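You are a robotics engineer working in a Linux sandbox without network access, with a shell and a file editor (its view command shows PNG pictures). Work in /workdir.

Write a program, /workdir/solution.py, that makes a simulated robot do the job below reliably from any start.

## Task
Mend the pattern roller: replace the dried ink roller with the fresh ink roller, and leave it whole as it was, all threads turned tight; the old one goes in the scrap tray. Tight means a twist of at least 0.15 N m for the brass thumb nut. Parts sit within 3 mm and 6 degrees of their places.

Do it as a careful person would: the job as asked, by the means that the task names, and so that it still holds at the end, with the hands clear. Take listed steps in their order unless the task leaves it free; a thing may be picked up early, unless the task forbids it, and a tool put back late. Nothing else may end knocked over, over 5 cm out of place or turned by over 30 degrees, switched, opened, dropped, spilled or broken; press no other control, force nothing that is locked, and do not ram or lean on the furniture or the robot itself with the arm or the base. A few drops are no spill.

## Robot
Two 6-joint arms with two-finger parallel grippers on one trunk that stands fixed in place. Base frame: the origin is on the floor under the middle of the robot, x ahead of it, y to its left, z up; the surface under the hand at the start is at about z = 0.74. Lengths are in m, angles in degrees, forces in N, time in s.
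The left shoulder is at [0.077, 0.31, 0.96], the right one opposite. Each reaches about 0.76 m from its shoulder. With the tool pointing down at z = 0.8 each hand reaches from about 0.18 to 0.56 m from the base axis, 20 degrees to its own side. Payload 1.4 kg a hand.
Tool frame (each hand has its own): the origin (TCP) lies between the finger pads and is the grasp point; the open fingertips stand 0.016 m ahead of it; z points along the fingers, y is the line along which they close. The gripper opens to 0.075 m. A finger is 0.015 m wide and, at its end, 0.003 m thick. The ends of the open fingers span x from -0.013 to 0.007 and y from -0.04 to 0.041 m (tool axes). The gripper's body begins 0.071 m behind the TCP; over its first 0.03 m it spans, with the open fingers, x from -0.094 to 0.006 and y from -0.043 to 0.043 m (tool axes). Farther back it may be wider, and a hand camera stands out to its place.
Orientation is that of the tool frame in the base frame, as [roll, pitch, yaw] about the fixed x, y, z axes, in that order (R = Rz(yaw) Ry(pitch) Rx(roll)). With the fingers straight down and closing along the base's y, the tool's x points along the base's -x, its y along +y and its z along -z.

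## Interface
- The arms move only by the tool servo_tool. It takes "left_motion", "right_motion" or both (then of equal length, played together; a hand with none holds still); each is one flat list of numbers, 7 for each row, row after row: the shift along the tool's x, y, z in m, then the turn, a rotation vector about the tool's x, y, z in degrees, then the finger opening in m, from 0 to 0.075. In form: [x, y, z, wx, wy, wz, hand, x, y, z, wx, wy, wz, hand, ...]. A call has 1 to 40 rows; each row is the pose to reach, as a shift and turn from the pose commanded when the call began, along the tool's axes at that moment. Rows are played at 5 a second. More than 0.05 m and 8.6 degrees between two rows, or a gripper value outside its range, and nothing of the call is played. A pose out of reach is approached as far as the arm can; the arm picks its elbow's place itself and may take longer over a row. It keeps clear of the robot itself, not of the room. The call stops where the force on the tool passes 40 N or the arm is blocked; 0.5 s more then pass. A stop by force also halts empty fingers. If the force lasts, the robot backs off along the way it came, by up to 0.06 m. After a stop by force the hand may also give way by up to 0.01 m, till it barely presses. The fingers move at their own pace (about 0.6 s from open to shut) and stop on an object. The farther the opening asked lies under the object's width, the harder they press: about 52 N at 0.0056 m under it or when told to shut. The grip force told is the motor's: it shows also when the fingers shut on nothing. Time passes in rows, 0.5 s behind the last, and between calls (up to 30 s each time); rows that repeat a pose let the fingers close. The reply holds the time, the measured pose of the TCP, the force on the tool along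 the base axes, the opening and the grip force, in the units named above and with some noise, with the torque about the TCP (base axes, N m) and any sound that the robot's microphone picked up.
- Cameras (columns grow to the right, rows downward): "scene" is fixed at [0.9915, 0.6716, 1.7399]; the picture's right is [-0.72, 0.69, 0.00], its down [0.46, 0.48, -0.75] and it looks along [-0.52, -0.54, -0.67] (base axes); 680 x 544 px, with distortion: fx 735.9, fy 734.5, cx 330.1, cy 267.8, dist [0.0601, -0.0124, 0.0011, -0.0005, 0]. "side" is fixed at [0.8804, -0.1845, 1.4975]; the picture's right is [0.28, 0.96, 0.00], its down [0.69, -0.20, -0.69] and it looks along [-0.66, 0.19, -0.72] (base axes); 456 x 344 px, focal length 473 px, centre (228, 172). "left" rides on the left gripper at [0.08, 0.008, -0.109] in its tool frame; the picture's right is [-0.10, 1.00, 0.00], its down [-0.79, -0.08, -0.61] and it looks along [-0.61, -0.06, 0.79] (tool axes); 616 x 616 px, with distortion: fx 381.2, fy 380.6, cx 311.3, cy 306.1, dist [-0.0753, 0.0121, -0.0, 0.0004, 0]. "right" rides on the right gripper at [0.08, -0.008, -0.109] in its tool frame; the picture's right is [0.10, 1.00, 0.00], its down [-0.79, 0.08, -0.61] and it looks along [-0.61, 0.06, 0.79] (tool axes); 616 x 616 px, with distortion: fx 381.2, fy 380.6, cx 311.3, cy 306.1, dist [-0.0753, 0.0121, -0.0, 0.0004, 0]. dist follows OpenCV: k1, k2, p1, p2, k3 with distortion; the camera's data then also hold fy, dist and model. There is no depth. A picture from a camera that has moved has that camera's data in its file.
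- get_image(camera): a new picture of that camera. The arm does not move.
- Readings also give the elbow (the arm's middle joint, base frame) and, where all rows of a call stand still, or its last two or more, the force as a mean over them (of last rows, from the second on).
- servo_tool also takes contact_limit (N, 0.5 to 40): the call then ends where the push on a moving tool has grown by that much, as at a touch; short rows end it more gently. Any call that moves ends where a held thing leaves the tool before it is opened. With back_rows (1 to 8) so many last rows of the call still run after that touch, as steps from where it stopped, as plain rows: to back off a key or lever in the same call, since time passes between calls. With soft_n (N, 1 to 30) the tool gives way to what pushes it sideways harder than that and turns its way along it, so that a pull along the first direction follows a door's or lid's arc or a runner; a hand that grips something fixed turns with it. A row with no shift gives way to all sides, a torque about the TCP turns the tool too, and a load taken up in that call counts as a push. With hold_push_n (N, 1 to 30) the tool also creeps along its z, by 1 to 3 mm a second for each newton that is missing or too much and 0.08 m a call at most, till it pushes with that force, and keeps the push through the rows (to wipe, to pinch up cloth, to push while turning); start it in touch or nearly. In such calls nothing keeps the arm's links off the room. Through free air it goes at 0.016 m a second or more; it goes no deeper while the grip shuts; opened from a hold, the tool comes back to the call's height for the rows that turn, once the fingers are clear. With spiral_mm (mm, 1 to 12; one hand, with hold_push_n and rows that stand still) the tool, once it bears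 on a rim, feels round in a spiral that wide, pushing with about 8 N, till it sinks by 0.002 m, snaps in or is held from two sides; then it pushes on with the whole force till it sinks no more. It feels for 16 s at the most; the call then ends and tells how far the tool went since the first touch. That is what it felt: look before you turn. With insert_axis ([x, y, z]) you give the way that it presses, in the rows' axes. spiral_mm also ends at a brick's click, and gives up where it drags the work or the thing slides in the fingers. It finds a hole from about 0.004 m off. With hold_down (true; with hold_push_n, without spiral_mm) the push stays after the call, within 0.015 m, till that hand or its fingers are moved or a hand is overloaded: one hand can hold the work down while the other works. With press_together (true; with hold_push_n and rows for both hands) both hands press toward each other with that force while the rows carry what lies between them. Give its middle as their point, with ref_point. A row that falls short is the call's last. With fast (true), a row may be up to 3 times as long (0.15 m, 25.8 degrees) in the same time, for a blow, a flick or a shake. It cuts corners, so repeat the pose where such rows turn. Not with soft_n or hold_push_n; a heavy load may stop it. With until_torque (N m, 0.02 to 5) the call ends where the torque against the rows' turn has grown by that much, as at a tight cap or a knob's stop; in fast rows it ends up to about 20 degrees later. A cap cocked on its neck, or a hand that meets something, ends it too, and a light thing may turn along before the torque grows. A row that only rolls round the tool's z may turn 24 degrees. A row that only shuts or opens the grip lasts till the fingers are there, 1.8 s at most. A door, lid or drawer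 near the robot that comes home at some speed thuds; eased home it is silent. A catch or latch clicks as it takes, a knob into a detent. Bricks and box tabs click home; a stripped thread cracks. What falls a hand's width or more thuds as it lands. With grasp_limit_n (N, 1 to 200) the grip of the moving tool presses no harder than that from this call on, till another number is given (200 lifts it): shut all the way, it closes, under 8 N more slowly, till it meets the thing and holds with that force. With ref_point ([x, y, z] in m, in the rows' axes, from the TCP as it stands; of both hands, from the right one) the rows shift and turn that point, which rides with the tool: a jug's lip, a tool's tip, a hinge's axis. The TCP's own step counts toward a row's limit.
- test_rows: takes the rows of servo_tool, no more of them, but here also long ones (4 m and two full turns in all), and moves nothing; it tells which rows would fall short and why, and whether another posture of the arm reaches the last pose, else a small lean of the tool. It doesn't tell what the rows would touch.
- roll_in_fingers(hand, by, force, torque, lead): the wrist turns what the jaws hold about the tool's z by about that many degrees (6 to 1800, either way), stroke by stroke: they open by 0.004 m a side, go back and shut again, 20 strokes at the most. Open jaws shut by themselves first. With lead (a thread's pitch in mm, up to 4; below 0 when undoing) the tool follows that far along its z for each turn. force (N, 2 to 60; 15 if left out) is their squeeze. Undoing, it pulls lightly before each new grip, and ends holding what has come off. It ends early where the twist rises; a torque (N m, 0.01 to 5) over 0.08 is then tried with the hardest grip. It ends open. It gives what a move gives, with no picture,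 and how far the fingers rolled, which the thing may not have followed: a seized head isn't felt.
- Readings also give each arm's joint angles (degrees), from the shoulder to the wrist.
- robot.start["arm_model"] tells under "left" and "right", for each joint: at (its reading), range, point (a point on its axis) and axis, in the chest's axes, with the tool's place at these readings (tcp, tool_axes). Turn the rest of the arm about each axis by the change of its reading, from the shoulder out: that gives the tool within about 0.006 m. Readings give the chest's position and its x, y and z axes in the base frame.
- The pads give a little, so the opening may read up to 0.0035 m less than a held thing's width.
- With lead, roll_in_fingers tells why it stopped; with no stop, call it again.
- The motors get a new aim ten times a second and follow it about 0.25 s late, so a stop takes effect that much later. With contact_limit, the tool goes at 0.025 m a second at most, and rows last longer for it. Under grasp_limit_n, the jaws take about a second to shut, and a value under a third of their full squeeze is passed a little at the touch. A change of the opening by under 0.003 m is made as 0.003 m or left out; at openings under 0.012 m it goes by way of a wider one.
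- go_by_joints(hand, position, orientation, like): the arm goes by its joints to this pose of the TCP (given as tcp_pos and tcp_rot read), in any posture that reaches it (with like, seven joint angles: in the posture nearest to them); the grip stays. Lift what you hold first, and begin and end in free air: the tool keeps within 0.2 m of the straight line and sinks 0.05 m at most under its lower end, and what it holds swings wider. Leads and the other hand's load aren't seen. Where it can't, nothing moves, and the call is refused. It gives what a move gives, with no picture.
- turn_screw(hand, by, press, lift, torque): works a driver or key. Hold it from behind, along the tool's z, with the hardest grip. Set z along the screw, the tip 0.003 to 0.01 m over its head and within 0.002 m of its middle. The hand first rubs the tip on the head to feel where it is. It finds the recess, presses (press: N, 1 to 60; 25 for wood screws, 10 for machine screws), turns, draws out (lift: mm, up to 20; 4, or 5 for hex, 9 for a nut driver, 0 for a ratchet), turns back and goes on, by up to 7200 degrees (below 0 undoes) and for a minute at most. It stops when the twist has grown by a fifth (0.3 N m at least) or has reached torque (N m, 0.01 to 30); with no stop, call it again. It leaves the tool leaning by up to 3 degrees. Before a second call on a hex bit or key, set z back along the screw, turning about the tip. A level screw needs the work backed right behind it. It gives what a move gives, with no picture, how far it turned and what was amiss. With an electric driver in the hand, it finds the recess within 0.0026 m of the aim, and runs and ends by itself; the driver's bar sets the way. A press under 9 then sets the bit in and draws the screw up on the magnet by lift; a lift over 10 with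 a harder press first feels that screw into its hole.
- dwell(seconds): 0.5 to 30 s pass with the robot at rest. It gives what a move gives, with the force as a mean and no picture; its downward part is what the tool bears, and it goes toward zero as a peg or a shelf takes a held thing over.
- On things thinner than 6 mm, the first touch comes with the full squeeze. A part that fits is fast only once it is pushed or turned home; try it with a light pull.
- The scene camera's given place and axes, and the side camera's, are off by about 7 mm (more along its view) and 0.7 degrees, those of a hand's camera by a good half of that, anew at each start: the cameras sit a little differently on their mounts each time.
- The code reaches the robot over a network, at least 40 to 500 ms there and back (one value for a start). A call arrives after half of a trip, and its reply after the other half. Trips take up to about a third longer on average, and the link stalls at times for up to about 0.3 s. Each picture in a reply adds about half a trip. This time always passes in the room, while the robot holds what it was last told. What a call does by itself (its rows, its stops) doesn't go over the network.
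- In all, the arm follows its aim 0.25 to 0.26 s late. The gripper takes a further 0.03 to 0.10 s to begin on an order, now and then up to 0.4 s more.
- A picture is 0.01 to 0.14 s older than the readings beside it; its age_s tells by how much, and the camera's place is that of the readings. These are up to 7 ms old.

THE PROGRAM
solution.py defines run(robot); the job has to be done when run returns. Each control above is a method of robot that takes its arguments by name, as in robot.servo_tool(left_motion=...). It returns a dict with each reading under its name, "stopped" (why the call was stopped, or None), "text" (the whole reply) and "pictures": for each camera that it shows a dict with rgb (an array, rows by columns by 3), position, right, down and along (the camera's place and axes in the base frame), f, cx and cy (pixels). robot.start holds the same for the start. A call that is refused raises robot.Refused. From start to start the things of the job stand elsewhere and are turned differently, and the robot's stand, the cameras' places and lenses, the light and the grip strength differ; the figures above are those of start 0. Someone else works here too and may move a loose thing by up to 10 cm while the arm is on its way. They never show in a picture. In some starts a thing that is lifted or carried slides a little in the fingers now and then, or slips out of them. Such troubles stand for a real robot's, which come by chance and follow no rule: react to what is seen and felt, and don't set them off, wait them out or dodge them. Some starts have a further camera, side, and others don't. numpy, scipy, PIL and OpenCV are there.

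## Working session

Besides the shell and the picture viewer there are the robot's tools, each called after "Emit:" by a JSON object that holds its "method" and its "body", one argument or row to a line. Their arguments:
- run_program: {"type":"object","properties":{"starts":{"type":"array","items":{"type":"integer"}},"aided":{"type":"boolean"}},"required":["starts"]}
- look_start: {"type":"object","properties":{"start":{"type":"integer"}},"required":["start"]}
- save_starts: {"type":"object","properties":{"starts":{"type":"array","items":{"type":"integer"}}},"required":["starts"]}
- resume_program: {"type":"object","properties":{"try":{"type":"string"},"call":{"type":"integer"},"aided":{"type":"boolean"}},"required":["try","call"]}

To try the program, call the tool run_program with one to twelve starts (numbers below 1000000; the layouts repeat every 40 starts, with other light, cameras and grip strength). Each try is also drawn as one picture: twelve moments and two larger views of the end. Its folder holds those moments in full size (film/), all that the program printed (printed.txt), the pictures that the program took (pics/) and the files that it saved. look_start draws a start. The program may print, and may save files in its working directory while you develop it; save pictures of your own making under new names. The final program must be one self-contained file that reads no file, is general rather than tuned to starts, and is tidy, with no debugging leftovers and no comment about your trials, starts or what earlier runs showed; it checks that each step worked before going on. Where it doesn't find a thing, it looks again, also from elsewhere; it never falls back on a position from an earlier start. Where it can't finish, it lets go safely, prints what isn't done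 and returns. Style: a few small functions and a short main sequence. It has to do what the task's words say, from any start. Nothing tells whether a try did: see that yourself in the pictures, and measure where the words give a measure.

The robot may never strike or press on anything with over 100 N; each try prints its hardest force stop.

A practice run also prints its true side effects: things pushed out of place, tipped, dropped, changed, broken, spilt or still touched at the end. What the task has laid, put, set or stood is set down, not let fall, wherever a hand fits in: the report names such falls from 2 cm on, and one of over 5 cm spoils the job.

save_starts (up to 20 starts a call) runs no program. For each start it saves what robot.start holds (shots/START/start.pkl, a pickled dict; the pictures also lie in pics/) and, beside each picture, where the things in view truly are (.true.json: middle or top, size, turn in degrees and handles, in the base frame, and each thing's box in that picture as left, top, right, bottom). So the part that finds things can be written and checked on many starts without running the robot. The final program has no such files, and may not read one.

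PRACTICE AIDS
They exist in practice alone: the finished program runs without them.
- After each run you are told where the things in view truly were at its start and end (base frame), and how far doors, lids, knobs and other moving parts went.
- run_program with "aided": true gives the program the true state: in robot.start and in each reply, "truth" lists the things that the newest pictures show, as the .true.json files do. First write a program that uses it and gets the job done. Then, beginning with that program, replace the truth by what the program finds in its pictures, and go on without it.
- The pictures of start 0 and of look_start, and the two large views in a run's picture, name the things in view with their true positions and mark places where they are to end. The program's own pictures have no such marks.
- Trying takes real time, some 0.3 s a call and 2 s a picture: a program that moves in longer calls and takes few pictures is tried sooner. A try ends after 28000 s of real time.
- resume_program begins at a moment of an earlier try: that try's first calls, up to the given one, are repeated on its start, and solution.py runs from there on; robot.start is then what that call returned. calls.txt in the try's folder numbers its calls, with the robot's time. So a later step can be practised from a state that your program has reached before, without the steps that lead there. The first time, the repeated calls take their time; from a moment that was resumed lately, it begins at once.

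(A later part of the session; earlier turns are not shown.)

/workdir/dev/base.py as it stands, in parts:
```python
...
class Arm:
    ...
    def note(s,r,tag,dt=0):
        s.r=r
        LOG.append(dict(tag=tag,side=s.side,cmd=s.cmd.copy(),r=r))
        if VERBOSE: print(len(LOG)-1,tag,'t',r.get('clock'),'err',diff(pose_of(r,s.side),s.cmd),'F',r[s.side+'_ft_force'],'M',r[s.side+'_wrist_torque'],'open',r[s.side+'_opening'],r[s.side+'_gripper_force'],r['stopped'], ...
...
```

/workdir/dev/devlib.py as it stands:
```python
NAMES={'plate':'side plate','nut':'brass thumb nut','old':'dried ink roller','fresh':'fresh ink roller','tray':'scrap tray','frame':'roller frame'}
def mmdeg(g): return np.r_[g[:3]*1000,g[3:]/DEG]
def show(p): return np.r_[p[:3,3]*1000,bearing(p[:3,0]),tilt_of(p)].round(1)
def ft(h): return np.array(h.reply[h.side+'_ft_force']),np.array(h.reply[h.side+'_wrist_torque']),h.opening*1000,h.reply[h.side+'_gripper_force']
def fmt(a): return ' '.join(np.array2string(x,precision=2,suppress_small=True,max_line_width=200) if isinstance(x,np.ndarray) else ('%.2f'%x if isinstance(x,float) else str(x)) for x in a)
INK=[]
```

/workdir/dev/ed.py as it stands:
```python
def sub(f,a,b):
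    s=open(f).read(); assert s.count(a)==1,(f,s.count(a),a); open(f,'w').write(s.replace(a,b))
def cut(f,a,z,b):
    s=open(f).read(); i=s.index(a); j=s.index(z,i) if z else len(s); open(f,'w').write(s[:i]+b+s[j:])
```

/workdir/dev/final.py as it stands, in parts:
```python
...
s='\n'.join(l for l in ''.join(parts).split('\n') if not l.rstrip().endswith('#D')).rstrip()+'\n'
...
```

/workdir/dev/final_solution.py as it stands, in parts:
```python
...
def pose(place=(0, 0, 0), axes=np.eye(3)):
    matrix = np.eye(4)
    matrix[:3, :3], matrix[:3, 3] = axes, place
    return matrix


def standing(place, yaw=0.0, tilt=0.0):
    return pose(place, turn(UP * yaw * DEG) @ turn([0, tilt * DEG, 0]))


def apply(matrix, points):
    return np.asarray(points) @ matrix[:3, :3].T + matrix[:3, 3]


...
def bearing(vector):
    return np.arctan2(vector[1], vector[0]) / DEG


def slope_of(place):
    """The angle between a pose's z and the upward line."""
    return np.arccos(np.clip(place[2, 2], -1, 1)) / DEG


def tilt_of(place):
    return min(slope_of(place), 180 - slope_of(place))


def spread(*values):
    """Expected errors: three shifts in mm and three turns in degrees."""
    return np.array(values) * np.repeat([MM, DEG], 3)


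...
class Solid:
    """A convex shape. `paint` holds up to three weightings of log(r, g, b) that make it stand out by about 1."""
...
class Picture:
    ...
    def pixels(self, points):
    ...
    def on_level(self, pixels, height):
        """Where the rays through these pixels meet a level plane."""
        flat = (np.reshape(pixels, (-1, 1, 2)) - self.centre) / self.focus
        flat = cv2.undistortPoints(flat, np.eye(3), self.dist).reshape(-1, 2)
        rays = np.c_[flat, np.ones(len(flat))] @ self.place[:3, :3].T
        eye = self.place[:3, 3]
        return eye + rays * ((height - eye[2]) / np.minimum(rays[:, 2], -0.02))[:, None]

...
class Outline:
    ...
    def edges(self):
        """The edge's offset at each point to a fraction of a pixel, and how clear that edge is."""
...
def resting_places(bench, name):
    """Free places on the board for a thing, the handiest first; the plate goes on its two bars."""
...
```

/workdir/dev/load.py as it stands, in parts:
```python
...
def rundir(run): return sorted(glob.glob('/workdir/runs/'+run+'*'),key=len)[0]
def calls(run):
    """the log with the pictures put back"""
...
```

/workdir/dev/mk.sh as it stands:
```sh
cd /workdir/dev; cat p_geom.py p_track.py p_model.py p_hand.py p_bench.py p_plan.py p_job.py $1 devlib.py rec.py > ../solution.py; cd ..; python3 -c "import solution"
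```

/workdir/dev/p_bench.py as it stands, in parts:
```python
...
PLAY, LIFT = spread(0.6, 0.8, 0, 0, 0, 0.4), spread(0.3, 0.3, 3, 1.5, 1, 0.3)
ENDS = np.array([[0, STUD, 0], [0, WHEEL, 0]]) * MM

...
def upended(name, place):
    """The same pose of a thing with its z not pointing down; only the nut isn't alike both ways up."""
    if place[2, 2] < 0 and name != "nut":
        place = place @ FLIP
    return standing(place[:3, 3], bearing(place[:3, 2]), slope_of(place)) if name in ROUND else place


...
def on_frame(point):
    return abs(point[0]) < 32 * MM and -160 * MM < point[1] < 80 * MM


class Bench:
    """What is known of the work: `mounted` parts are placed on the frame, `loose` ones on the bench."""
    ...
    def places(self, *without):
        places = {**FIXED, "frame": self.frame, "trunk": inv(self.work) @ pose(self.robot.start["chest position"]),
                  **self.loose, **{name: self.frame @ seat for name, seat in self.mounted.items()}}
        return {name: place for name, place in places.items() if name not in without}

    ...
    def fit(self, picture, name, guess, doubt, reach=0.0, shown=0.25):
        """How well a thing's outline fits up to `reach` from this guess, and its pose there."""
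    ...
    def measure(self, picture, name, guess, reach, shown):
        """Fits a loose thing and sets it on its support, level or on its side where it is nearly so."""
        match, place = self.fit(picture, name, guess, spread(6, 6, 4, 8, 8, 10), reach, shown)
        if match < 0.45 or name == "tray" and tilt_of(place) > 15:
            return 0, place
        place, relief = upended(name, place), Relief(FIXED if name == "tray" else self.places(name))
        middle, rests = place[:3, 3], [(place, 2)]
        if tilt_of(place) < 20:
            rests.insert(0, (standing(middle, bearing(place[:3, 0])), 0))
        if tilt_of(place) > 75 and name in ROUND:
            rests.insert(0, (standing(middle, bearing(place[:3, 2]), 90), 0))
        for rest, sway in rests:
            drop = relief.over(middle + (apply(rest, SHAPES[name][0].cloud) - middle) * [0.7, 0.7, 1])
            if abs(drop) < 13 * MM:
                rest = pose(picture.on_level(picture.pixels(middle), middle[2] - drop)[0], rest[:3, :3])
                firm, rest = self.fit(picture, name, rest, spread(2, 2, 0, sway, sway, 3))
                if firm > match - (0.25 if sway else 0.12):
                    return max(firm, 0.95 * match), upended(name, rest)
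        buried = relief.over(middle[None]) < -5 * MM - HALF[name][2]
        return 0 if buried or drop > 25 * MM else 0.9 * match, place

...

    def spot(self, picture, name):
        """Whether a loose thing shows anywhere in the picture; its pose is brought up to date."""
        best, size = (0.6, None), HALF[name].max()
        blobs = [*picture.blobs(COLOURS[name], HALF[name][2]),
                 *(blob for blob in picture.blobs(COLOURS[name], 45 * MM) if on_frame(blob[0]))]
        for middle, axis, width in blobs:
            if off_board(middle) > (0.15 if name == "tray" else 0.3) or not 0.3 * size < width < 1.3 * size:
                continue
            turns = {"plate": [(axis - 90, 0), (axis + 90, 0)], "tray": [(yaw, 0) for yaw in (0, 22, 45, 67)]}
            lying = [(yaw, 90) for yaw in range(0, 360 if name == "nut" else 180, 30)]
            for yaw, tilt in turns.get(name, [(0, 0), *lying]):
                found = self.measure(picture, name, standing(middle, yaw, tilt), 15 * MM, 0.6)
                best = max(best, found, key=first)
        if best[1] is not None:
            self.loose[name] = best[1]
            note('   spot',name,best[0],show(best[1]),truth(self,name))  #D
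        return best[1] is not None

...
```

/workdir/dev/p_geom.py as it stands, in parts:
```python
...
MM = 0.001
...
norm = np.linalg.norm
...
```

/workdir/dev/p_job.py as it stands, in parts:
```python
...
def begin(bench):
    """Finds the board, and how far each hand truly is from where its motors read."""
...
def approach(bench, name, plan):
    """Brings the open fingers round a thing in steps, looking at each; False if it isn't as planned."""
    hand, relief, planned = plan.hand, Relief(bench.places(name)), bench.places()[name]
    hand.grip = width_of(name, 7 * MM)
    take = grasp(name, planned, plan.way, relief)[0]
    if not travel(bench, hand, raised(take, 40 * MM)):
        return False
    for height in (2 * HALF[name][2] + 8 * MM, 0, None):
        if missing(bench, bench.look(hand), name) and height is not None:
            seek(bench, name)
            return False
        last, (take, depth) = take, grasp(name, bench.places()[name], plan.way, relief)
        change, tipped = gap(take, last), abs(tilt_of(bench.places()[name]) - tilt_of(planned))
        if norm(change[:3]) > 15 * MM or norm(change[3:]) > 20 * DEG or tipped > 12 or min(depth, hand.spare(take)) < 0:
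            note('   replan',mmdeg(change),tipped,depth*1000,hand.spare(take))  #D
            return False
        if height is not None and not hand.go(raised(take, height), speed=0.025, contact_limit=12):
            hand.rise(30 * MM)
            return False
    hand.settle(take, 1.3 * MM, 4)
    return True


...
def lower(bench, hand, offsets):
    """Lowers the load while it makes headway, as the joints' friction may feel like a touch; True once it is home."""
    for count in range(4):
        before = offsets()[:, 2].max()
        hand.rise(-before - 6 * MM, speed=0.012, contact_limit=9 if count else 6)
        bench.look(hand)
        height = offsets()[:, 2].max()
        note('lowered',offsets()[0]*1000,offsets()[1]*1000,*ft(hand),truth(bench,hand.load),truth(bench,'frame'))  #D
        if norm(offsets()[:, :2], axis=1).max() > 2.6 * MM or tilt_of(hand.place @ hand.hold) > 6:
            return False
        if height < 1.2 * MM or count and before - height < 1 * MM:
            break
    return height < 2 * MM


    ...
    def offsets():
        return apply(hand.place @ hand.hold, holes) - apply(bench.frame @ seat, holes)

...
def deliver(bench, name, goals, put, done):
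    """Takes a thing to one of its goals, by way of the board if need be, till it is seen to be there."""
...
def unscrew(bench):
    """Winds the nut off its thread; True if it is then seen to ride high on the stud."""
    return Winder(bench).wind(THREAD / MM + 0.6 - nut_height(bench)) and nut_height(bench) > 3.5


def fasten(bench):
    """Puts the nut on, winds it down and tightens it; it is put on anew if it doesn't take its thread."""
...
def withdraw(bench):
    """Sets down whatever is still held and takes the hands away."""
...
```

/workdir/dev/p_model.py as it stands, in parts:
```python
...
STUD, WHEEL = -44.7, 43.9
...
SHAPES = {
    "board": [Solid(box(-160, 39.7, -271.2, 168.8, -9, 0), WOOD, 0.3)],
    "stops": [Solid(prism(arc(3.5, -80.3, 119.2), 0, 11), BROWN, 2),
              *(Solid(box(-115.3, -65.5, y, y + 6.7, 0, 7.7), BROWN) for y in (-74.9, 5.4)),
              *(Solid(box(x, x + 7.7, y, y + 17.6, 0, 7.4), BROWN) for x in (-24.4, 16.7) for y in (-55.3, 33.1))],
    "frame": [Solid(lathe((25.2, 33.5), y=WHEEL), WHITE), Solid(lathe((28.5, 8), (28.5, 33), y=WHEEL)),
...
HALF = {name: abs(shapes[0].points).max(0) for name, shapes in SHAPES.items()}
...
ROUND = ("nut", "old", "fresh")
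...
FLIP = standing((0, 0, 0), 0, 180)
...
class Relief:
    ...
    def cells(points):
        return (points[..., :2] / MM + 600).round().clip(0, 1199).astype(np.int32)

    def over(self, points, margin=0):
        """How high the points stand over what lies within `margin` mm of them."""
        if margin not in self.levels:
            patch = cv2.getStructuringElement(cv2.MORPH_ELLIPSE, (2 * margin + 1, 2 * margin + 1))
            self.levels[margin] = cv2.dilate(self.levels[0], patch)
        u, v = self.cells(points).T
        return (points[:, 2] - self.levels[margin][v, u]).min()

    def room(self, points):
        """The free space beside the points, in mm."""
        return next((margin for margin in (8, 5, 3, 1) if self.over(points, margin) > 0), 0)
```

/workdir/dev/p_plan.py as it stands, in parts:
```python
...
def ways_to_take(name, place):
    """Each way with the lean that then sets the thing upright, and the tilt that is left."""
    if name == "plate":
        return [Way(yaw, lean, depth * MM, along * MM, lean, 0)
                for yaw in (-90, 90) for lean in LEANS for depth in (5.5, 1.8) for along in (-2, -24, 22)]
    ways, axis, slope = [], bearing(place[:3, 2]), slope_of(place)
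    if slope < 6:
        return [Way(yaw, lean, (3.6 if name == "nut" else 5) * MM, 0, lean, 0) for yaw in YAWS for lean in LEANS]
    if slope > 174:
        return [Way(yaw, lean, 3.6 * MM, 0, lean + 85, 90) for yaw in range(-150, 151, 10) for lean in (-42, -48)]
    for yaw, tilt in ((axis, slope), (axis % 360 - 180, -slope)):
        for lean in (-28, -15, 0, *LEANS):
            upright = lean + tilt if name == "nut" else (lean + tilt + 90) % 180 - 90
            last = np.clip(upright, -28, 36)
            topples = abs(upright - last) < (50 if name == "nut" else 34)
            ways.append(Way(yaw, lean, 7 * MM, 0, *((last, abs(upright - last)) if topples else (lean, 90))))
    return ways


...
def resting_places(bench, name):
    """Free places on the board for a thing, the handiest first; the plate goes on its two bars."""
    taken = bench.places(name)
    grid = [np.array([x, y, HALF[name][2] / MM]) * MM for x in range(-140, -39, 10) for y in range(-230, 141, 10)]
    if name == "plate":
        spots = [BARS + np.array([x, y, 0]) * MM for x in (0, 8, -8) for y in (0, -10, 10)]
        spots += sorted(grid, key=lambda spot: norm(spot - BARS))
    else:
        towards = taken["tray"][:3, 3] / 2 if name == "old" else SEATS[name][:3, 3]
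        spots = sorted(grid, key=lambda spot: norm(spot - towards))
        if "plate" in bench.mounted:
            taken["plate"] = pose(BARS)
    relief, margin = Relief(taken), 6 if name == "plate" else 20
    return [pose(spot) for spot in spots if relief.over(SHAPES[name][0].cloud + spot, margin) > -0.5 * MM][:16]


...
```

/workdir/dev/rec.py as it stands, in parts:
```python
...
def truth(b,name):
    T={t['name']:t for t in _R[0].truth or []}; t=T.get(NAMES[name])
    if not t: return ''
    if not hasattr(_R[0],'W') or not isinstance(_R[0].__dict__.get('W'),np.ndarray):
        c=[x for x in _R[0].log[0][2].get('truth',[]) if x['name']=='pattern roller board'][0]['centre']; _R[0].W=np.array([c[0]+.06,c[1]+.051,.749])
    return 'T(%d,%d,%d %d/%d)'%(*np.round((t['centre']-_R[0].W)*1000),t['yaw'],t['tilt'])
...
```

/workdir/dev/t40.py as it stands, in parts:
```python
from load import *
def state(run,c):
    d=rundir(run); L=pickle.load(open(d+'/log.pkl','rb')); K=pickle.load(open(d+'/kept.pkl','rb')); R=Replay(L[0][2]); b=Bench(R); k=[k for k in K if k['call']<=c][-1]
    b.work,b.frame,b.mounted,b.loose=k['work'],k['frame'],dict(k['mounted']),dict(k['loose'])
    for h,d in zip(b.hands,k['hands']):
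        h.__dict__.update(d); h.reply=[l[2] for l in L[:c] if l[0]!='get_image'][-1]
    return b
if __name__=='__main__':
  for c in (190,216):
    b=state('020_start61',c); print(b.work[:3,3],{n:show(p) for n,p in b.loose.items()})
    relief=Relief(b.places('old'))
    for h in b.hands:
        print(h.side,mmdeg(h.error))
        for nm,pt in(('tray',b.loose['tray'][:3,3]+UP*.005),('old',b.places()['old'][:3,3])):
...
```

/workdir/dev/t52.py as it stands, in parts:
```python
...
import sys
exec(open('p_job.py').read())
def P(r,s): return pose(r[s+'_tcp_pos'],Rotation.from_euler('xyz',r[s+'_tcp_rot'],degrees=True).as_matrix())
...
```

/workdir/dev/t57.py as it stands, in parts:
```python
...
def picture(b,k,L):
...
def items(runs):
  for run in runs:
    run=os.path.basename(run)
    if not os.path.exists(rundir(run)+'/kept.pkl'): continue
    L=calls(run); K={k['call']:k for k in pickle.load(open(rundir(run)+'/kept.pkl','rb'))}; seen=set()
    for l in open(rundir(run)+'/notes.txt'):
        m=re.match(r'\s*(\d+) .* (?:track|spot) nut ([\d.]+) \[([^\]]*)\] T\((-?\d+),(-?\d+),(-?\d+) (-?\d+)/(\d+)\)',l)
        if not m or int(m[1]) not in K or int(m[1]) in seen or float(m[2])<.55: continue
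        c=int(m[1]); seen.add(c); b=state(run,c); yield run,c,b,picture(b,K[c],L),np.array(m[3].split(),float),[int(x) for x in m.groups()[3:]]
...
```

View /workdir/v/m.png

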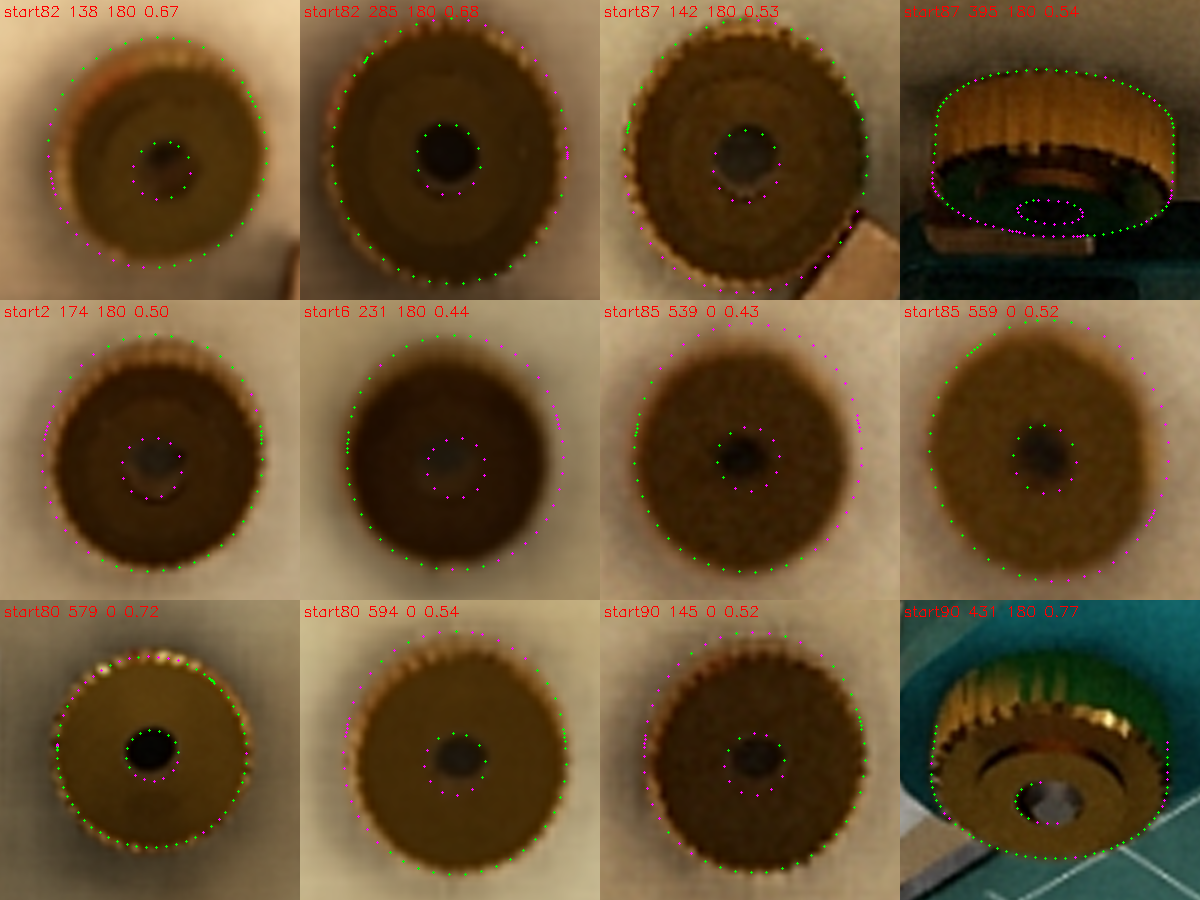

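```bash
cd /workdir/dev; cat > /tmp/e.py <<'E'
from ed import *
sub('p_job.py','''        if norm(offsets()[:, :2], axis=1).max() > 2.6 * MM or tilt_of(hand.place @ hand.hold) > 6:
            return False
        if height < 1.2 * MM or count and before - height < 1 * MM:
''','''        if norm(offsets()[:, :2], axis=1).max() > 2.6 * MM:
            return False
        if height < 1.2 * MM or tilt_of(hand.place @ hand.hold) > 6 or count and before - height < 1 * MM:
''')
sub('p_job.py','abs(tilt_of(bench.places()[name]) - tilt_of(planned))','abs(slope_of(bench.places()[name]) - slope_of(planned))')
cut('p_model.py','    def over(self, points, margin=0):','    def room(','''    def under(self, points, margin=0):
        """The height of what lies within `margin` mm under each point."""
        if margin not in self.levels:
            patch = cv2.getStructuringElement(cv2.MORPH_ELLIPSE, (2 * margin + 1, 2 * margin + 1))
            self.levels[margin] = cv2.dilate(self.levels[0], patch)
        u, v = self.cells(points).T
        return self.levels[margin][v, u]

    def over(self, points, margin=0):
        return (points[:, 2] - self.under(points, margin)).min()

''')
cut('p_bench.py','        middle, rests = place[:3, 3], [(place, 2)]','    def spot(','''        middle, rests, cloud = place[:3, 3], [(place, 2)], SHAPES[name][0].cloud
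        propped = 1 if np.ptp(relief.under(apply(place, cloud), 3)) > 2 * MM else 0.8
        if tilt_of(place) < 25:
            rests.insert(0, (standing(middle, bearing(place[:3, 0]), 180 * (place[2, 2] < 0)), 0))
        if tilt_of(place) > 60 and name in ROUND:
            rests.insert(0, (standing(middle, bearing(place[:3, 2]), 90), 0))
        for rest, sway in rests:
            drop = relief.over(middle + (apply(rest, cloud) - middle) * [0.7, 0.7, 1])
            if abs(drop) < 13 * MM:
                rest = pose(picture.on_level(picture.pixels(middle), middle[2] - drop)[0], rest[:3, :3])
                firm, rest = self.fit(picture, name, rest, spread(2, 2, 0, sway, sway, 3))
                if firm > match * propped - (0.25 if sway else 0.12):
                    return max(firm, 0.95 * match * propped) * (propped if sway else 1), upended(name, rest)
        buried = relief.over(middle[None]) < -5 * MM - HALF[name][2]
        return 0 if buried or drop > 25 * MM else 0.9 * match * propped, place

    def track(self, picture, name):
        """Whether a loose thing is still about where it was; its pose is brought up to date."""
        if name not in self.loose:
            return False
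        last = self.loose[name]
        guesses = [last] + [standing(last[:3, 3], bearing(last[:3, 0]))] * int(20 < slope_of(last) < 160)
        match, place = max((self.measure(picture, name, guess, 8 * MM, 0.25) for guess in guesses), key=first)
        if name == "nut":
            other = self.measure(picture, name, (place if match else last) @ FLIP, 4 * MM, 0.25)
            match, place = other if other[0] > match + 0.12 else (match, place)
        note('   track',name,match,show(place),truth(self,name))  #D
        if match > 0.55:
            self.loose[name] = place
        return match > 0.55

''')
sub('p_plan.py','''    if slope < 6:
''','''    if slope < 6 or slope > 174 and not on_frame(place[:3, 3]):
''')
sub('p_plan.py','''    """Free places on the board for a thing, the handiest first; the plate goes on its two bars."""
    taken = bench.places(name)
''','''    """Free places on the board for a thing, the handiest first; the plate goes on its two bars.

    A nut that lies upside down goes on top of the plate: only up there can the hand lean enough to turn it over.
    """
    taken, place = bench.places(name), bench.places()[name]
    if slope_of(place) > 174 and not on_frame(place[:3, 3]):
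        return [bench.frame @ pose(np.array([0, WHEEL / 2, 47]) * MM)]
''')
sub('devlib.py',"bearing(p[:3,0]),tilt_of(p)]","bearing(p[:3,0]),slope_of(p)]")
E
PYTHONPATH=. python3 /tmp/e.py
cat > t59.py <<'E'
# new track against truth, starting from the true place with the sign upright / as true
from t57 import *
import collections
C=collections.Counter()
for run,c,b,pic,est,T in items(sorted(glob.glob('/workdir/runs/'+sys.argv[1]))):
    eye=pic.place[:3,3]-est[:3]*MM; near=norm(eye)<.2 and eye[2]/norm(eye)<.85
    if abs(np.array(T[:3])-est[:3]).max()>9: continue
    if T[4]<10 or T[4]>170:
        for tilt in (0,180):
            b.loose['nut']=standing([est[0]*MM,est[1]*MM,T[2]*MM],0,tilt); ok=b.track(pic,'nut'); s=slope_of(b.loose['nut'])
            C['near' if near else 'far','true %3d'%(round(T[4]/180)*180),'from %3d'%tilt,'lost' if not ok else 'up' if s<6 else 'down' if s>174 else 'tilted']+=1
    elif 80<T[4]<100:
        ok=b.track(pic,'nut'); p=b.loose['nut']; print(run,c,T,ok,show(p),'axis %.0f'%bearing(p[:3,2]),'near' if near else '')
for k in sorted(C): print(k,C[k])
E
(OMP_NUM_THREADS=1 python3 t59.py '02[56]_*' > o1 2>&1 & OMP_NUM_THREADS=1 python3 t59.py '02[234]_*' > o2 2>&1; wait); grep "^(" o1; echo; grep "^(" o2; grep 026_start22 o1; grep -c "True" o1;  grep -c "False" o1
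```

```text
16
0
```

```bash
cd /workdir/dev; cat o1 | cut -c1-150| tail -30; tail -8 o2
```

```text
025_start0 147 [-51, -113, 12, -20, 90] True [ -51.7 -115.4   11.9 -110.5   90. ] axis 69 near
025_start0 152 [-51, -113, 12, -20, 90] True [ -51.3 -114.3   11.9   71.3   90. ] axis -109 
025_start0 154 [-51, -113, 12, -20, 90] True [ -51.1 -114.3   11.9   70.3   90. ] axis -110 
025_start0 241 [-46, -109, 12, -159, 90] True [ -46.7 -110.2   11.9  -71.1   90. ] axis -71 near
025_start0 247 [-46, -109, 12, -159, 90] True [ -46.6 -109.9   11.9  110.7   90. ] axis -69 near
025_start0 249 [-46, -109, 12, -159, 90] True [ -46.6 -109.9   11.9  109.9   90. ] axis -70 near
025_start0 251 [-46, -109, 12, -159, 90] True [ -46.6 -109.7   11.9  -70.    90. ] axis -70 near
025_start0 256 [-46, -109, 12, -161, 90] True [ -46.3 -110.3   11.9  109.3   90. ] axis -71 near
025_start2 142 [-49, -106, 12, -160, 90] True [ -49.3 -105.9   11.9  -70.6   90. ] axis -71 near
025_start2 148 [-49, -106, 12, -160, 90] True [ -48.7 -107.    11.9  109.7   90. ] axis 110 near
025_start2 150 [-49, -106, 12, -160, 90] True [ -48.7 -107.1   11.9  109.5   90. ] axis 109 near
025_start2 152 [-49, -106, 12, -160, 90] True [ -49.4 -105.6   11.9  -69.8   90. ] axis -70 near
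025_start2 156 [-49, -107, 12, -160, 90] True [ -49.6 -106.7   11.9  109.4   90. ] axis -71 near
025_start2 541 [-49, -104, 12, 20, 90] True [ -49.6 -105.    11.9  -71.5   90. ] axis -71 near
025_start2 560 [-49, -104, 12, 20, 90] True [ -49.7 -104.7   11.9  109.5   90. ] axis -70 near
025_start22 137 [-52, -113, 12, -40, 90] True [ -52.5 -115.5   11.9   48.7   90. ] axis 49 near
Traceback (most recent call last):
  File "/workdir/dev/t59.py", line 13, in <module>
    ok=b.track(pic,'nut'); p=b.loose['nut']; print(run,c,T,ok,show(p),'axis %.0f'%bearing(p[:3,2]),'near' if near else '')
                             ~~~~~~~^^^^^^^
KeyError: 'nut'
Traceback (most recent call last):
  File "/workdir/dev/t59.py", line 13, in <module>
    ok=b.track(pic,'nut'); p=b.loose['nut']; print(run,c,T,ok,show(p),'axis %.0f'%bearing(p[:3,2]),'near' if near else '')
                             ~~~~~~~^^^^^^^
KeyError: 'nut'
```

```bash
cd /workdir/dev; python3 - <<'E'
from ed import *
cut('t59.py',"        ok=b.track(pic,'nut'); p=b.loose","for k in sorted","""        for off in (90,-90):
            b.loose['nut']=standing([est[0]*MM,est[1]*MM,T[2]*MM],T[3]+off,90); ok=b.track(pic,'nut'); p=b.loose['nut']; d=abs((bearing(p[:3,2])-T[3]-90+180)%360-180)
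            C['near' if near else 'far','true rim','from %+d'%off,'lost' if not ok else 'tilted' if tilt_of(p)<80 else 'A' if d<15 else 'B' if d>165 else 'off']+=1
""")
E
(OMP_NUM_THREADS=1 python3 t59.py '02[56]_*' > o1 2>&1 & OMP_NUM_THREADS=1 python3 t59.py '02[234]_*' > o2 2>&1; wait); cat o1; echo; cat o2
```

```text
('far', 'true   0', 'from   0', 'down') 1
('far', 'true   0', 'from   0', 'lost') 5
('far', 'true   0', 'from   0', 'tilted') 1
('far', 'true   0', 'from   0', 'up') 10
('far', 'true   0', 'from 180', 'down') 12
('far', 'true   0', 'from 180', 'lost') 4
('far', 'true   0', 'from 180', 'tilted') 1
('far', 'true 180', 'from   0', 'down') 1
('far', 'true 180', 'from   0', 'lost') 4
('far', 'true 180', 'from   0', 'up') 4
('far', 'true 180', 'from 180', 'down') 5
('far', 'true 180', 'from 180', 'lost') 4
('far', 'true rim', 'from +90', 'A') 2
('far', 'true rim', 'from +90', 'B') 12
('far', 'true rim', 'from +90', 'lost') 3
('far', 'true rim', 'from -90', 'A') 1
('far', 'true rim', 'from -90', 'B') 14
('far', 'true rim', 'from -90', 'lost') 2
('near', 'true   0', 'from   0', 'up') 37
('near', 'true   0', 'from 180', 'down') 5
('near', 'true   0', 'from 180', 'tilted') 1
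('near', 'true   0', 'from 180', 'up') 31
('near', 'true 180', 'from   0', 'down') 58
('near', 'true 180', 'from   0', 'up') 5
('near', 'true 180', 'from 180', 'down') 63
('near', 'true rim', 'from +90', 'A') 78
('near', 'true rim', 'from +90', 'B') 20
('near', 'true rim', 'from +90', 'lost') 2
('near', 'true rim', 'from -90', 'A') 13
('near', 'true rim', 'from -90', 'B') 86
('near', 'true rim', 'from -90', 'lost') 1

('far', 'true   0', 'from   0', 'lost') 5
('far', 'true   0', 'from   0', 'up') 4
('far', 'true   0', 'from 180', 'down') 5
('far', 'true   0', 'from 180', 'lost') 4
('far', 'true 180', 'from   0', 'down') 2
('far', 'true 180', 'from   0', 'up') 9
('far', 'true 180', 'from 180', 'down') 9
('far', 'true 180', 'from 180', 'tilted') 1
('far', 'true 180', 'from 180', 'up') 1
('far', 'true rim', 'from +90', 'A') 3
('far', 'true rim', 'from -90', 'B') 3
('near', 'true   0', 'from   0', 'up') 130
('near', 'true   0', 'from 180', 'down') 44
('near', 'true   0', 'from 180', 'up') 86
('near', 'true 180', 'from   0', 'down') 10
('near', 'true 180', 'from   0', 'tilted') 1
('near', 'true 180', 'from   0', 'up') 13
('near', 'true 180', 'from 180', 'down') 23
('near', 'true 180', 'from 180', 'tilted') 1
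('near', 'true rim', 'from +90', 'A') 9
('near', 'true rim', 'from -90', 'B') 9
```

```bash
cd /workdir/dev; cat > t60.py <<'E'
# new spot / track on all pictures where the old one found something
from t57 import *
import collections
C=collections.Counter()
for run in sorted(glob.glob('/workdir/runs/'+sys.argv[1])):
    run=os.path.basename(run)
    if not os.path.exists(rundir(run)+'/kept.pkl'): continue
    L=calls(run); K={k['call']:k for k in pickle.load(open(rundir(run)+'/kept.pkl','rb'))}
    for l in open(rundir(run)+'/notes.txt'):
        m=re.match(r'\s*(\d+) .* (track|spot) (\w+) ([\d.]+) \[([^\]]*)\]',l)
        if not m or int(m[1]) not in K or float(m[4])<.6 or m[3]=='tray': continue
        c=int(m[1]); name=m[3]; est=np.array(m[5].split(),float)
        if m[2]=='track' and (est[4]<1 or name=='nut'): continue
        b=state(run,c); pic=picture(b,K[c],L); b.mounted.pop(name,None)
        if m[2]=='spot': b.loose.pop(name,None); ok=b.spot(pic,name)
        else: ok=b.track(pic,name)
        p=b.loose.get(name); same=ok and norm(p[:3,3]*1000-est[:3])<4 and abs(tilt_of(p)-min(est[4],180-est[4]))<8
        C[m[2],name,'same' if same else 'other' if ok else 'lost']+=1
        if not same: print(run,c,m[2],name,m[4],est,'->',show(p) if ok else None,l[l.find('T('):].strip() if 'T(' in l else '')
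for k in sorted(C): print(k,C[k])
E
(OMP_NUM_THREADS=1 python3 t60.py '02[567]_*' > o1 2>&1 & OMP_NUM_THREADS=1 python3 t60.py '02[0234]_*' > o2 2>&1; wait); cat o1 | cut -c1-170; echo; cat o2 | cut -c1-170
```

```text
025_start0 274 spot nut 0.74 [ -50.9 -104.4    6.5 -165.2   13.1] -> None T(-50,-104,5 -115/0)
025_start2 174 spot nut 0.64 [ -52.6 -106.4    6.  -175.3    9.7] -> None T(-51,-106,5 -144/180)
025_start22 163 spot nut 0.61 [ -51.2 -113.6   11.9   54.2   90. ] -> None T(-52,-113,12 -40/90)
025_start5 174 spot nut 0.74 [ -54.7 -107.2    5.3 -157.3    2.2] -> None T(-53,-107,5 -75/180)
025_start5 290 spot nut 0.64 [ -46.8  -82.4   -2.  -150.9   15.8] -> None T(-49,-83,5 -87/0)
025_start6 231 spot nut 0.71 [ -51.9 -105.8    6.   117.3    9.1] -> None T(-52,-106,5 146/180)
025_start6 308 spot nut 0.62 [ 83.5 -49.6  -1.7 -31.7  21.6] -> None T(6,-46,54 115/131)
026_start1 242 spot nut 0.67 [ -48.7 -119.4   11.8   96.1   63. ] -> None T(-47,-119,5 -75/0)
026_start2 206 spot nut 0.62 [ -50.9 -114.3    5.    92.3    0.3] -> None T(-50,-113,5 -175/0)
026_start22 201 spot nut 0.64 [ -49.  -107.    12.3   54.    81.8] -> None T(-49,-107,12 -40/90)
026_start22 238 spot nut 0.60 [ -49.2 -107.3   12.6   58.    73. ] -> [ -49.2 -107.5   11.9   55.5   90. ] T(-49,-107,12 -40/90)
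026_start35 542 spot nut 0.65 [ -51.1 -105.5   12.5  122.6   63.7] -> None T(-49,-106,5 -101/0)
026_start35 551 spot nut 0.60 [ -50.9 -105.5   12.5  118.    62.5] -> None T(-49,-106,5 -101/0)
026_start35 554 spot nut 0.69 [ -49.3 -106.3    6.6  127.4   14.3] -> None T(-49,-106,5 -101/0)
026_start6 221 spot nut 0.66 [ -51.  -103.7    6.2  142.9   10.6] -> None T(-51,-105,5 85/180)
026_start6 384 spot nut 0.72 [ -53.7 -101.4   12.5 -164.5   63.1] -> [ -49.6 -100.7    5.    -6.2    0. ] T(-48,-100,5 106/180)
026_start6 387 spot nut 0.63 [-48.9 -98.3  12.5 121.6  62.8] -> None T(-48,-100,5 106/180)
027_start1015 18 spot fresh 0.72 [-63.1 196.4   5.7 -85.   88.9] -> None 
027_start1023 18 spot fresh 0.61 [-188.6  155.4    5.5   -0.2   90. ] -> None 
027_start1023 206 track old 0.88 [ -68.9 -217.2   21.8  -27.     5.1] -> [ -69.1 -220.1   24.7   -9.4    5.6] 
027_start1023 212 track fresh 0.61 [-187.2  155.3    5.9    0.1   86.3] -> None 
027_start1023 216 track fresh 0.75 [-186.4  154.3    6.    -0.3   86.4] -> None 
027_start1027 209 track fresh 0.69 [-187.7   76.     6.2   -3.    87.2] -> None 
027_start1035 212 spot nut 0.63 [ -48.5 -110.7    5.2 -122.5    1.6] -> None 
('spot', 'fresh', 'lost') 2
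('spot', 'fresh', 'same') 23
('spot', 'nut', 'lost') 16
('spot', 'nut', 'other') 2
('spot', 'nut', 'same') 35
('track', 'fresh', 'lost') 3
('track', 'fresh', 'same') 25
('track', 'old', 'other') 1
('track', 'old', 'same') 1

Traceback (most recent call last):
  File "/workdir/dev/t60.py", line 8, in <module>
    L=calls(run); K={k['call']:k for k in pickle.load(open(rundir(run)+'/kept.pkl','rb'))}
  File "/workdir/dev/load.py", line 22, in calls
    assert kw['camera'] in later[k]; r['pictures'][kw['camera']]['file']=later[k]; k+=1
                           ~~~~~^^^
IndexError: list index out of range
```

```bash
cd /workdir/dev; cat > /tmp/e.py <<'E'
from ed import *
cut('p_bench.py','        propped = 1 if np.ptp','    def spot(','''        propped = np.ptp(relief.under(apply(place, cloud), 3)) > 2 * MM
        trust = 1 if propped else FOUND + 0.01  # Nothing stays tilted on flat ground.
        if tilt_of(place) < 20:
            rests.insert(0, (standing(middle, bearing(place[:3, 0]), 180 * (place[2, 2] < 0)), 0))
        if tilt_of(place) > 60 and name in ROUND:
            rests.insert(0, (standing(middle, bearing(place[:3, 2]), 90), 0))
        for rest, sway in rests:
            drop = relief.over(middle + (apply(rest, cloud) - middle) * [0.7, 0.7, 1])
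            if abs(drop) < 13 * MM:
                rest = pose(picture.on_level(picture.pixels(middle), middle[2] - drop)[0], rest[:3, :3])
                firm, rest = self.fit(picture, name, rest, spread(2, 2, 0, sway, sway, 3))
                if firm > match - (0.25 if sway else 0.12):
                    return min(max(firm, 0.95 * match), trust if sway else 1), upended(name, rest)
        buried = relief.over(middle[None]) < -5 * MM - HALF[name][2]
        return 0 if buried or drop > 25 * MM else min(0.9 * match, trust), place

    def track(self, picture, name):
        """Whether a loose thing is still about where it was, if toppled or turned over; its pose is kept up to date."""
        if name not in self.loose:
            return False
        last = self.loose[name]
        match, place = self.measure(picture, name, last, 8 * MM, 0.25)
        guesses = [standing(last[:3, 3], bearing(last[:3, 0]))] * int(20 < slope_of(last) < 160)
        for guess in guesses + [guess @ FLIP for guess in (last, *guesses) if name == "nut"]:
            other = self.measure(picture, name, guess, 8 * MM, 0.25)
            match, place = other if other[0] > max(match + 0.1, FOUND) else (match, place)
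        note('   track',name,match,show(place),truth(self,name))  #D
        if match > FOUND - 0.05:
            self.loose[name] = place
        return match > FOUND - 0.05

''')
sub('p_bench.py',"best, size = (0.6, None), HALF","best, size = (FOUND, None), HALF")
sub('p_bench.py',"ENDS = np.array","FOUND = 0.6  # The share of a thing's outline that has to lie on edges.\nENDS = np.array")
E
PYTHONPATH=. python3 /tmp/e.py
(OMP_NUM_THREADS=1 python3 t60.py '02[567]_*' > o1 2>&1 & OMP_NUM_THREADS=1 python3 t59.py '02[2-6]_*' > o2 2>&1; wait); cat o1 | cut -c1-170; echo; cat o2 | cut -c1-170
```

```text
026_start22 238 spot nut 0.60 [ -49.2 -107.3   12.6   58.    73. ] -> [ -49.2 -107.5   11.9   55.5   90. ] T(-49,-107,12 -40/90)
026_start6 384 spot nut 0.72 [ -53.7 -101.4   12.5 -164.5   63.1] -> [ -49.6 -100.7    5.    -6.2    0. ] T(-48,-100,5 106/180)
027_start1035 282 track fresh 0.86 [-173.5  124.5    7.5 -179.8   23.5] -> [-168.9  123.6    9.1  175.2   43.9] 
('spot', 'fresh', 'same') 25
('spot', 'nut', 'other') 2
('spot', 'nut', 'same') 51
('track', 'fresh', 'other') 1
('track', 'fresh', 'same') 27
('track', 'old', 'same') 2

('far', 'true   0', 'from   0', 'down') 1
('far', 'true   0', 'from   0', 'lost') 1
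('far', 'true   0', 'from   0', 'tilted') 8
('far', 'true   0', 'from   0', 'up') 16
('far', 'true   0', 'from 180', 'down') 18
('far', 'true   0', 'from 180', 'lost') 1
('far', 'true   0', 'from 180', 'tilted') 7
('far', 'true 180', 'from   0', 'down') 1
('far', 'true 180', 'from   0', 'lost') 3
('far', 'true 180', 'from   0', 'tilted') 1
('far', 'true 180', 'from   0', 'up') 15
('far', 'true 180', 'from 180', 'down') 15
('far', 'true 180', 'from 180', 'lost') 1
('far', 'true 180', 'from 180', 'tilted') 3
('far', 'true 180', 'from 180', 'up') 1
('far', 'true rim', 'from +90', 'A') 6
('far', 'true rim', 'from +90', 'B') 9
('far', 'true rim', 'from +90', 'lost') 5
('far', 'true rim', 'from -90', 'A') 1
('far', 'true rim', 'from -90', 'B') 18
('far', 'true rim', 'from -90', 'lost') 1
('near', 'true   0', 'from   0', 'up') 167
('near', 'true   0', 'from 180', 'down') 43
('near', 'true   0', 'from 180', 'tilted') 1
('near', 'true   0', 'from 180', 'up') 123
('near', 'true 180', 'from   0', 'down') 70
('near', 'true 180', 'from   0', 'tilted') 1
('near', 'true 180', 'from   0', 'up') 16
('near', 'true 180', 'from 180', 'down') 86
('near', 'true 180', 'from 180', 'tilted') 1
('near', 'true rim', 'from +90', 'A') 83
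('near', 'true rim', 'from +90', 'B') 24
('near', 'true rim', 'from +90', 'tilted') 2
('near', 'true rim', 'from -90', 'A') 16
('near', 'true rim', 'from -90', 'B') 92
('near', 'true rim', 'from -90', 'tilted') 1
```

```bash
cd /workdir/dev; cat > x_flip.py <<'E'


# ---- development only: lays the nut upside down on the board, forgets that, then fastens it
def run(robot):
    bench = Bench(robot)
    try:
        begin(bench)
        unscrew(bench)
        real = SHAPES["nut"]
        SHAPES["nut"] = [Solid(apply(FLIP, s.points), s.paint) for s in real]
        bench.mounted["nut"] = bench.mounted["nut"] @ FLIP
        deliver(bench, "nut", lambda: resting_places(bench, "nut"), set_down,
                lambda: "nut" in bench.loose and slope_of(bench.loose["nut"]) < 6 and not on_frame(bench.loose["nut"][:3, 3]))
        SHAPES["nut"] = real
        note('SOUND ---- phase two', truth(bench, 'nut'))
        fasten(bench)
        print("done")
    except Trouble as trouble:
        print(f"The job is not done: {trouble}.")
    withdraw(bench)
E
python3 final.py; sh mk.sh x_flip.py
```

```text
once: ['run']
undefined: {'trouble'}
long: []
1509 lines
unused in rim {'eye', 'place'}
```

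Emit:
{"method": "run_program", "body": {
  "starts": [6,22,35,0],
  "aided": true
}}

```text
start 6: the program crashed; ended at 310 s after 165 calls; force stops 0; side effects: none; picture: runs/028_start6/film.png
truly, at the start (base frame, m): stamp wheel middle [0.52, 0.095, 0.77], turned -90.0 degrees; fresh ink roller middle [0.419, 0.131, 0.762], turned 95.0 degrees; side plate middle [0.52, 0.049, 0.788], turned -90.0 degrees; brass thumb nut middle [0.52, 0.007, 0.796], turned -90.0 degrees; dried ink roller middle [0.52, 0.051, 0.77], turned -90.0 degrees; roller scrap top [0.445, -0.165, 0.753], turned -90.0 degrees; scrap tray middle [0.445, -0.165, 0.761], turned -90.0 degrees; pattern roller board middle [0.46, 0.0, 0.75], turned -90.0 degrees; roller frame middle [0.52, 0.003, 0.775], turned -90.0 degrees; word stamp middle [0.62, -0.23, 0.777], turned -90.0 degrees; word stamp middle [0.62, -0.33, 0.777], turned -90.0 degrees
truly, at the end (base frame, m): stamp wheel middle [0.52, 0.095, 0.77], turned -90.0 degrees; fresh ink roller middle [0.419, 0.131, 0.762], turned 95.0 degrees; side plate middle [0.52, 0.05, 0.788], turned -90.0 degrees; brass thumb nut middle [0.559, 0.004, 0.754], turned 84.0 degrees; dried ink roller middle [0.52, 0.052, 0.77], turned -89.0 degrees; roller scrap top [0.445, -0.165, 0.753], turned -90.0 degrees; roller frame middle [0.52, 0.003, 0.775], turned -90.0 degrees; pattern roller board middle [0.46, 0.0, 0.75], turned -90.0 degrees; craft mat middle [0.67, 0.02, 0.741], turned -90.0 degrees; scrap tray middle [0.445, -0.165, 0.761], turned -90.0 degrees; ink pad middle [0.67, 0.28, 0.748], turned -90.0 degrees; word stamp middle [0.62, -0.23, 0.777], turned -90.0 degrees; card offcut middle [0.7, -0.165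, 0.741], turned -168.0 degrees; chipboard tag middle [0.594, -0.47, 0.8], turned -90.0 degrees; chipboard tag middle [0.616, -0.47, 0.8], turned -90.0 degrees; ink pad middle [0.67, 0.42, 0.748], turned -90.0 degrees
truly, parts that move: tag punch lever turns from 0 (shut) to 26 (open) degrees: -0 at the start, -0 to -0 on the way, -0 at the end
Traceback (most recent call last):
  File "solution.py", line 1588, in run
    try: _run(r)
         ~~~~^^^
  File "solution.py", line 1542, in run
    bench.mounted["nut"] = bench.mounted["nut"] @ FLIP
                           ~~~~~~~~~~~~~^^^^^^^
KeyError: 'nut'

start 22: the program ran to its end; ended at 958 s after 472 calls; force stops 0; side effects: none; picture: runs/028_start22/film.png
truly, at the start (base frame, m): stamp wheel middle [0.37, -0.005, 0.77], turned -90.0 degrees; fresh ink roller middle [0.409, 0.065, 0.762], turned -146.0 degrees; side plate middle [0.37, -0.051, 0.788], turned -90.0 degrees; brass thumb nut middle [0.37, -0.093, 0.796], turned -90.0 degrees; dried ink roller middle [0.37, -0.049, 0.77], turned -90.0 degrees; roller scrap top [0.295, -0.265, 0.753], turned -90.0 degrees; roller frame middle [0.37, -0.097, 0.775], turned -90.0 degrees; pattern roller board middle [0.31, -0.1, 0.75], turned -90.0 degrees; scrap tray middle [0.295, -0.265, 0.761], turned -90.0 degrees; word stamp middle [0.47, -0.33, 0.777], turned -90.0 degrees; craft mat middle [0.52, -0.08, 0.741], turned -90.0 degrees; ink pad middle [0.52, 0.18, 0.748], turned -90.0 degrees; card offcut middle [0.55, -0.265, 0.741], turned -168.0 degrees; word stamp middle [0.47, -0.43, 0.777], turned -90.0 degrees; ink pad middle [0.52, 0.32, 0.748], turned -90.0 degrees; marker middle [0.575, -0.38, 0.747], turned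 -96.0 degrees
truly, at the end (base frame, m): stamp wheel middle [0.371, -0.005, 0.77], turned -91.0 degrees; fresh ink roller middle [0.409, 0.065, 0.762], turned -146.0 degrees; side plate middle [0.37, -0.051, 0.788], turned -91.0 degrees; brass thumb nut middle [0.37, -0.093, 0.796], turned -73.0 degrees; dried ink roller middle [0.371, -0.048, 0.77], turned -91.0 degrees; roller scrap top [0.295, -0.265, 0.753], turned -90.0 degrees; scrap tray middle [0.295, -0.265, 0.761], turned -90.0 degrees; word stamp middle [0.47, -0.43, 0.777], turned -90.0 degrees; glitter jar middle [0.32, 0.61, 0.768], turned -80.0 degrees; chipboard tag middle [0.445, -0.57, 0.8], turned -90.0 degrees; word stamp middle [0.47, -0.33, 0.777], turned -90.0 degrees; glue bottle middle [0.4, 0.6, 0.8], turned -110.0 degrees; chipboard tag middle [0.467, -0.57, 0.8], turned -90.0 degrees; chipboard tag middle [0.489, -0.57, 0.8], turned -90.0 degrees; tag rack middle [0.48, -0.57, 0.759], turned -90.0 degrees; chipboard tag middle [0.515, -0.57, 0.8], turned -90.0 degrees
truly, parts that move: tag punch lever turns from 0 (shut) to 26 (open) degrees: -0 at the start, -0 to -0 on the way, -0 at the end
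The thumb nut bears a twist of 0.30 N m.
done

start 35: the program ran to its end; ended at 904 s after 498 calls; force stops 0; side effects: none; picture: runs/028_start35/film.png
truly, at the start (base frame, m): stamp wheel middle [0.52, 0.095, 0.77], turned -90.0 degrees; fresh ink roller middle [0.347, 0.175, 0.758], turned 11.0 degrees; side plate middle [0.52, 0.049, 0.788], turned -90.0 degrees; brass thumb nut middle [0.52, 0.007, 0.796], turned -90.0 degrees; dried ink roller middle [0.52, 0.051, 0.77], turned -90.0 degrees; roller scrap top [0.445, -0.165, 0.753], turned -90.0 degrees; scrap tray middle [0.445, -0.165, 0.761], turned -90.0 degrees; pattern roller board middle [0.46, 0.0, 0.75], turned -90.0 degrees; roller frame middle [0.52, 0.003, 0.775], turned -90.0 degrees; word stamp middle [0.62, -0.23, 0.777], turned -90.0 degrees; word stamp middle [0.62, -0.33, 0.777], turned -90.0 degrees; craft mat middle [0.67, 0.02, 0.741], turned -90.0 degrees; ink pad middle [0.67, 0.28, 0.748], turned -90.0 degrees
truly, at the end (base frame, m): stamp wheel middle [0.521, 0.095, 0.77], turned -91.0 degrees; fresh ink roller middle [0.347, 0.176, 0.758], turned 12.0 degrees; side plate middle [0.521, 0.049, 0.788], turned -90.0 degrees; brass thumb nut middle [0.52, 0.007, 0.796], turned 94.0 degrees; dried ink roller middle [0.521, 0.051, 0.77], turned -91.0 degrees; roller scrap top [0.446, -0.165, 0.753], turned -90.0 degrees; scrap tray middle [0.446, -0.165, 0.761], turned -90.0 degrees; chipboard tag middle [0.594, -0.47, 0.8], turned -90.0 degrees; chipboard tag middle [0.616, -0.47, 0.8], turned -90.0 degrees; word stamp middle [0.62, -0.33, 0.777], turned -90.0 degrees; tag rack middle [0.63, -0.47, 0.759], turned -90.0 degrees
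truly, parts that move: tag punch lever turns from 0 (shut) to 26 (open) degrees: -0 at the start, -0 to -0 on the way, -0 at the end; eyelet press handle turns from 0 (shut) to 60 (open) degrees: -0 at the start, -0 to -0 on the way, -0 at the end
The thumb nut bears a twist of 0.30 N m.
done

start 0: the program ran to its end; ended at 779 s after 430 calls; force stops 0; side effects: none; picture: runs/028_start0/film.png
truly, at the start (base frame, m): stamp wheel middle [0.47, 0.045, 0.77], turned -90.0 degrees; fresh ink roller middle [0.47, 0.123, 0.762], turned -54.0 degrees; side plate middle [0.47, -0.001, 0.788], turned -90.0 degrees; brass thumb nut middle [0.47, -0.043, 0.796], turned -90.0 degrees; dried ink roller middle [0.47, 0.001, 0.77], turned -90.0 degrees; roller scrap top [0.395, -0.215, 0.753], turned -90.0 degrees; scrap tray middle [0.395, -0.215, 0.761], turned -90.0 degrees; pattern roller board middle [0.41, -0.05, 0.75], turned -90.0 degrees; roller frame middle [0.47, -0.047, 0.775], turned -90.0 degrees; glitter jar middle [0.42, 0.66, 0.768], turned -80.0 degrees; glue bottle middle [0.5, 0.65, 0.8], turned -110.0 degrees; word stamp middle [0.57, -0.28, 0.777], turned -90.0 degrees; note card middle [0.567, 0.52, 0.741], turned -90.0 degrees; word stamp middle [0.57, -0.38, 0.777], turned -90.0 degrees; ink pad middle [0.62, 0.37, 0.748], turned -90.0 degrees; craft mat middle [0.62, -0.03, 0.741], turned -90.0 degrees
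truly, at the end (base frame, m): stamp wheel middle [0.471, 0.045, 0.77], turned -91.0 degrees; fresh ink roller middle [0.47, 0.123, 0.762], turned -54.0 degrees; side plate middle [0.471, 0.0, 0.788], turned -91.0 degrees; brass thumb nut middle [0.47, -0.043, 0.796], turned 19.0 degrees; dried ink roller middle [0.471, 0.002, 0.77], turned -91.0 degrees; roller scrap top [0.395, -0.215, 0.753], turned -90.0 degrees; scrap tray middle [0.395, -0.215, 0.761], turned -90.0 degrees; chipboard tag middle [0.544, -0.52, 0.8], turned -90.0 degrees; word stamp middle [0.57, -0.38, 0.777], turned -90.0 degrees; chipboard tag middle [0.566, -0.52, 0.8], turned -90.0 degrees; word stamp middle [0.57, -0.28, 0.777], turned -90.0 degrees; chipboard tag middle [0.588, -0.52, 0.8], turned -90.0 degrees; tag rack middle [0.58, -0.52, 0.759], turned -90.0 degrees; ink pad middle [0.62, 0.37, 0.748], turned -90.0 degrees; chipboard tag middle [0.615, -0.52, 0.8], turned -90.0 degrees; pattern roller board middle [0.41, -0.05, 0.75], turned -90.0 degrees
truly, parts that move: tag punch lever turns from 0 (shut) to 26 (open) degrees: -0 at the start, -0 to -0 on the way, -0 at the end
The thumb nut bears a twist of 0.28 N m.
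done
```

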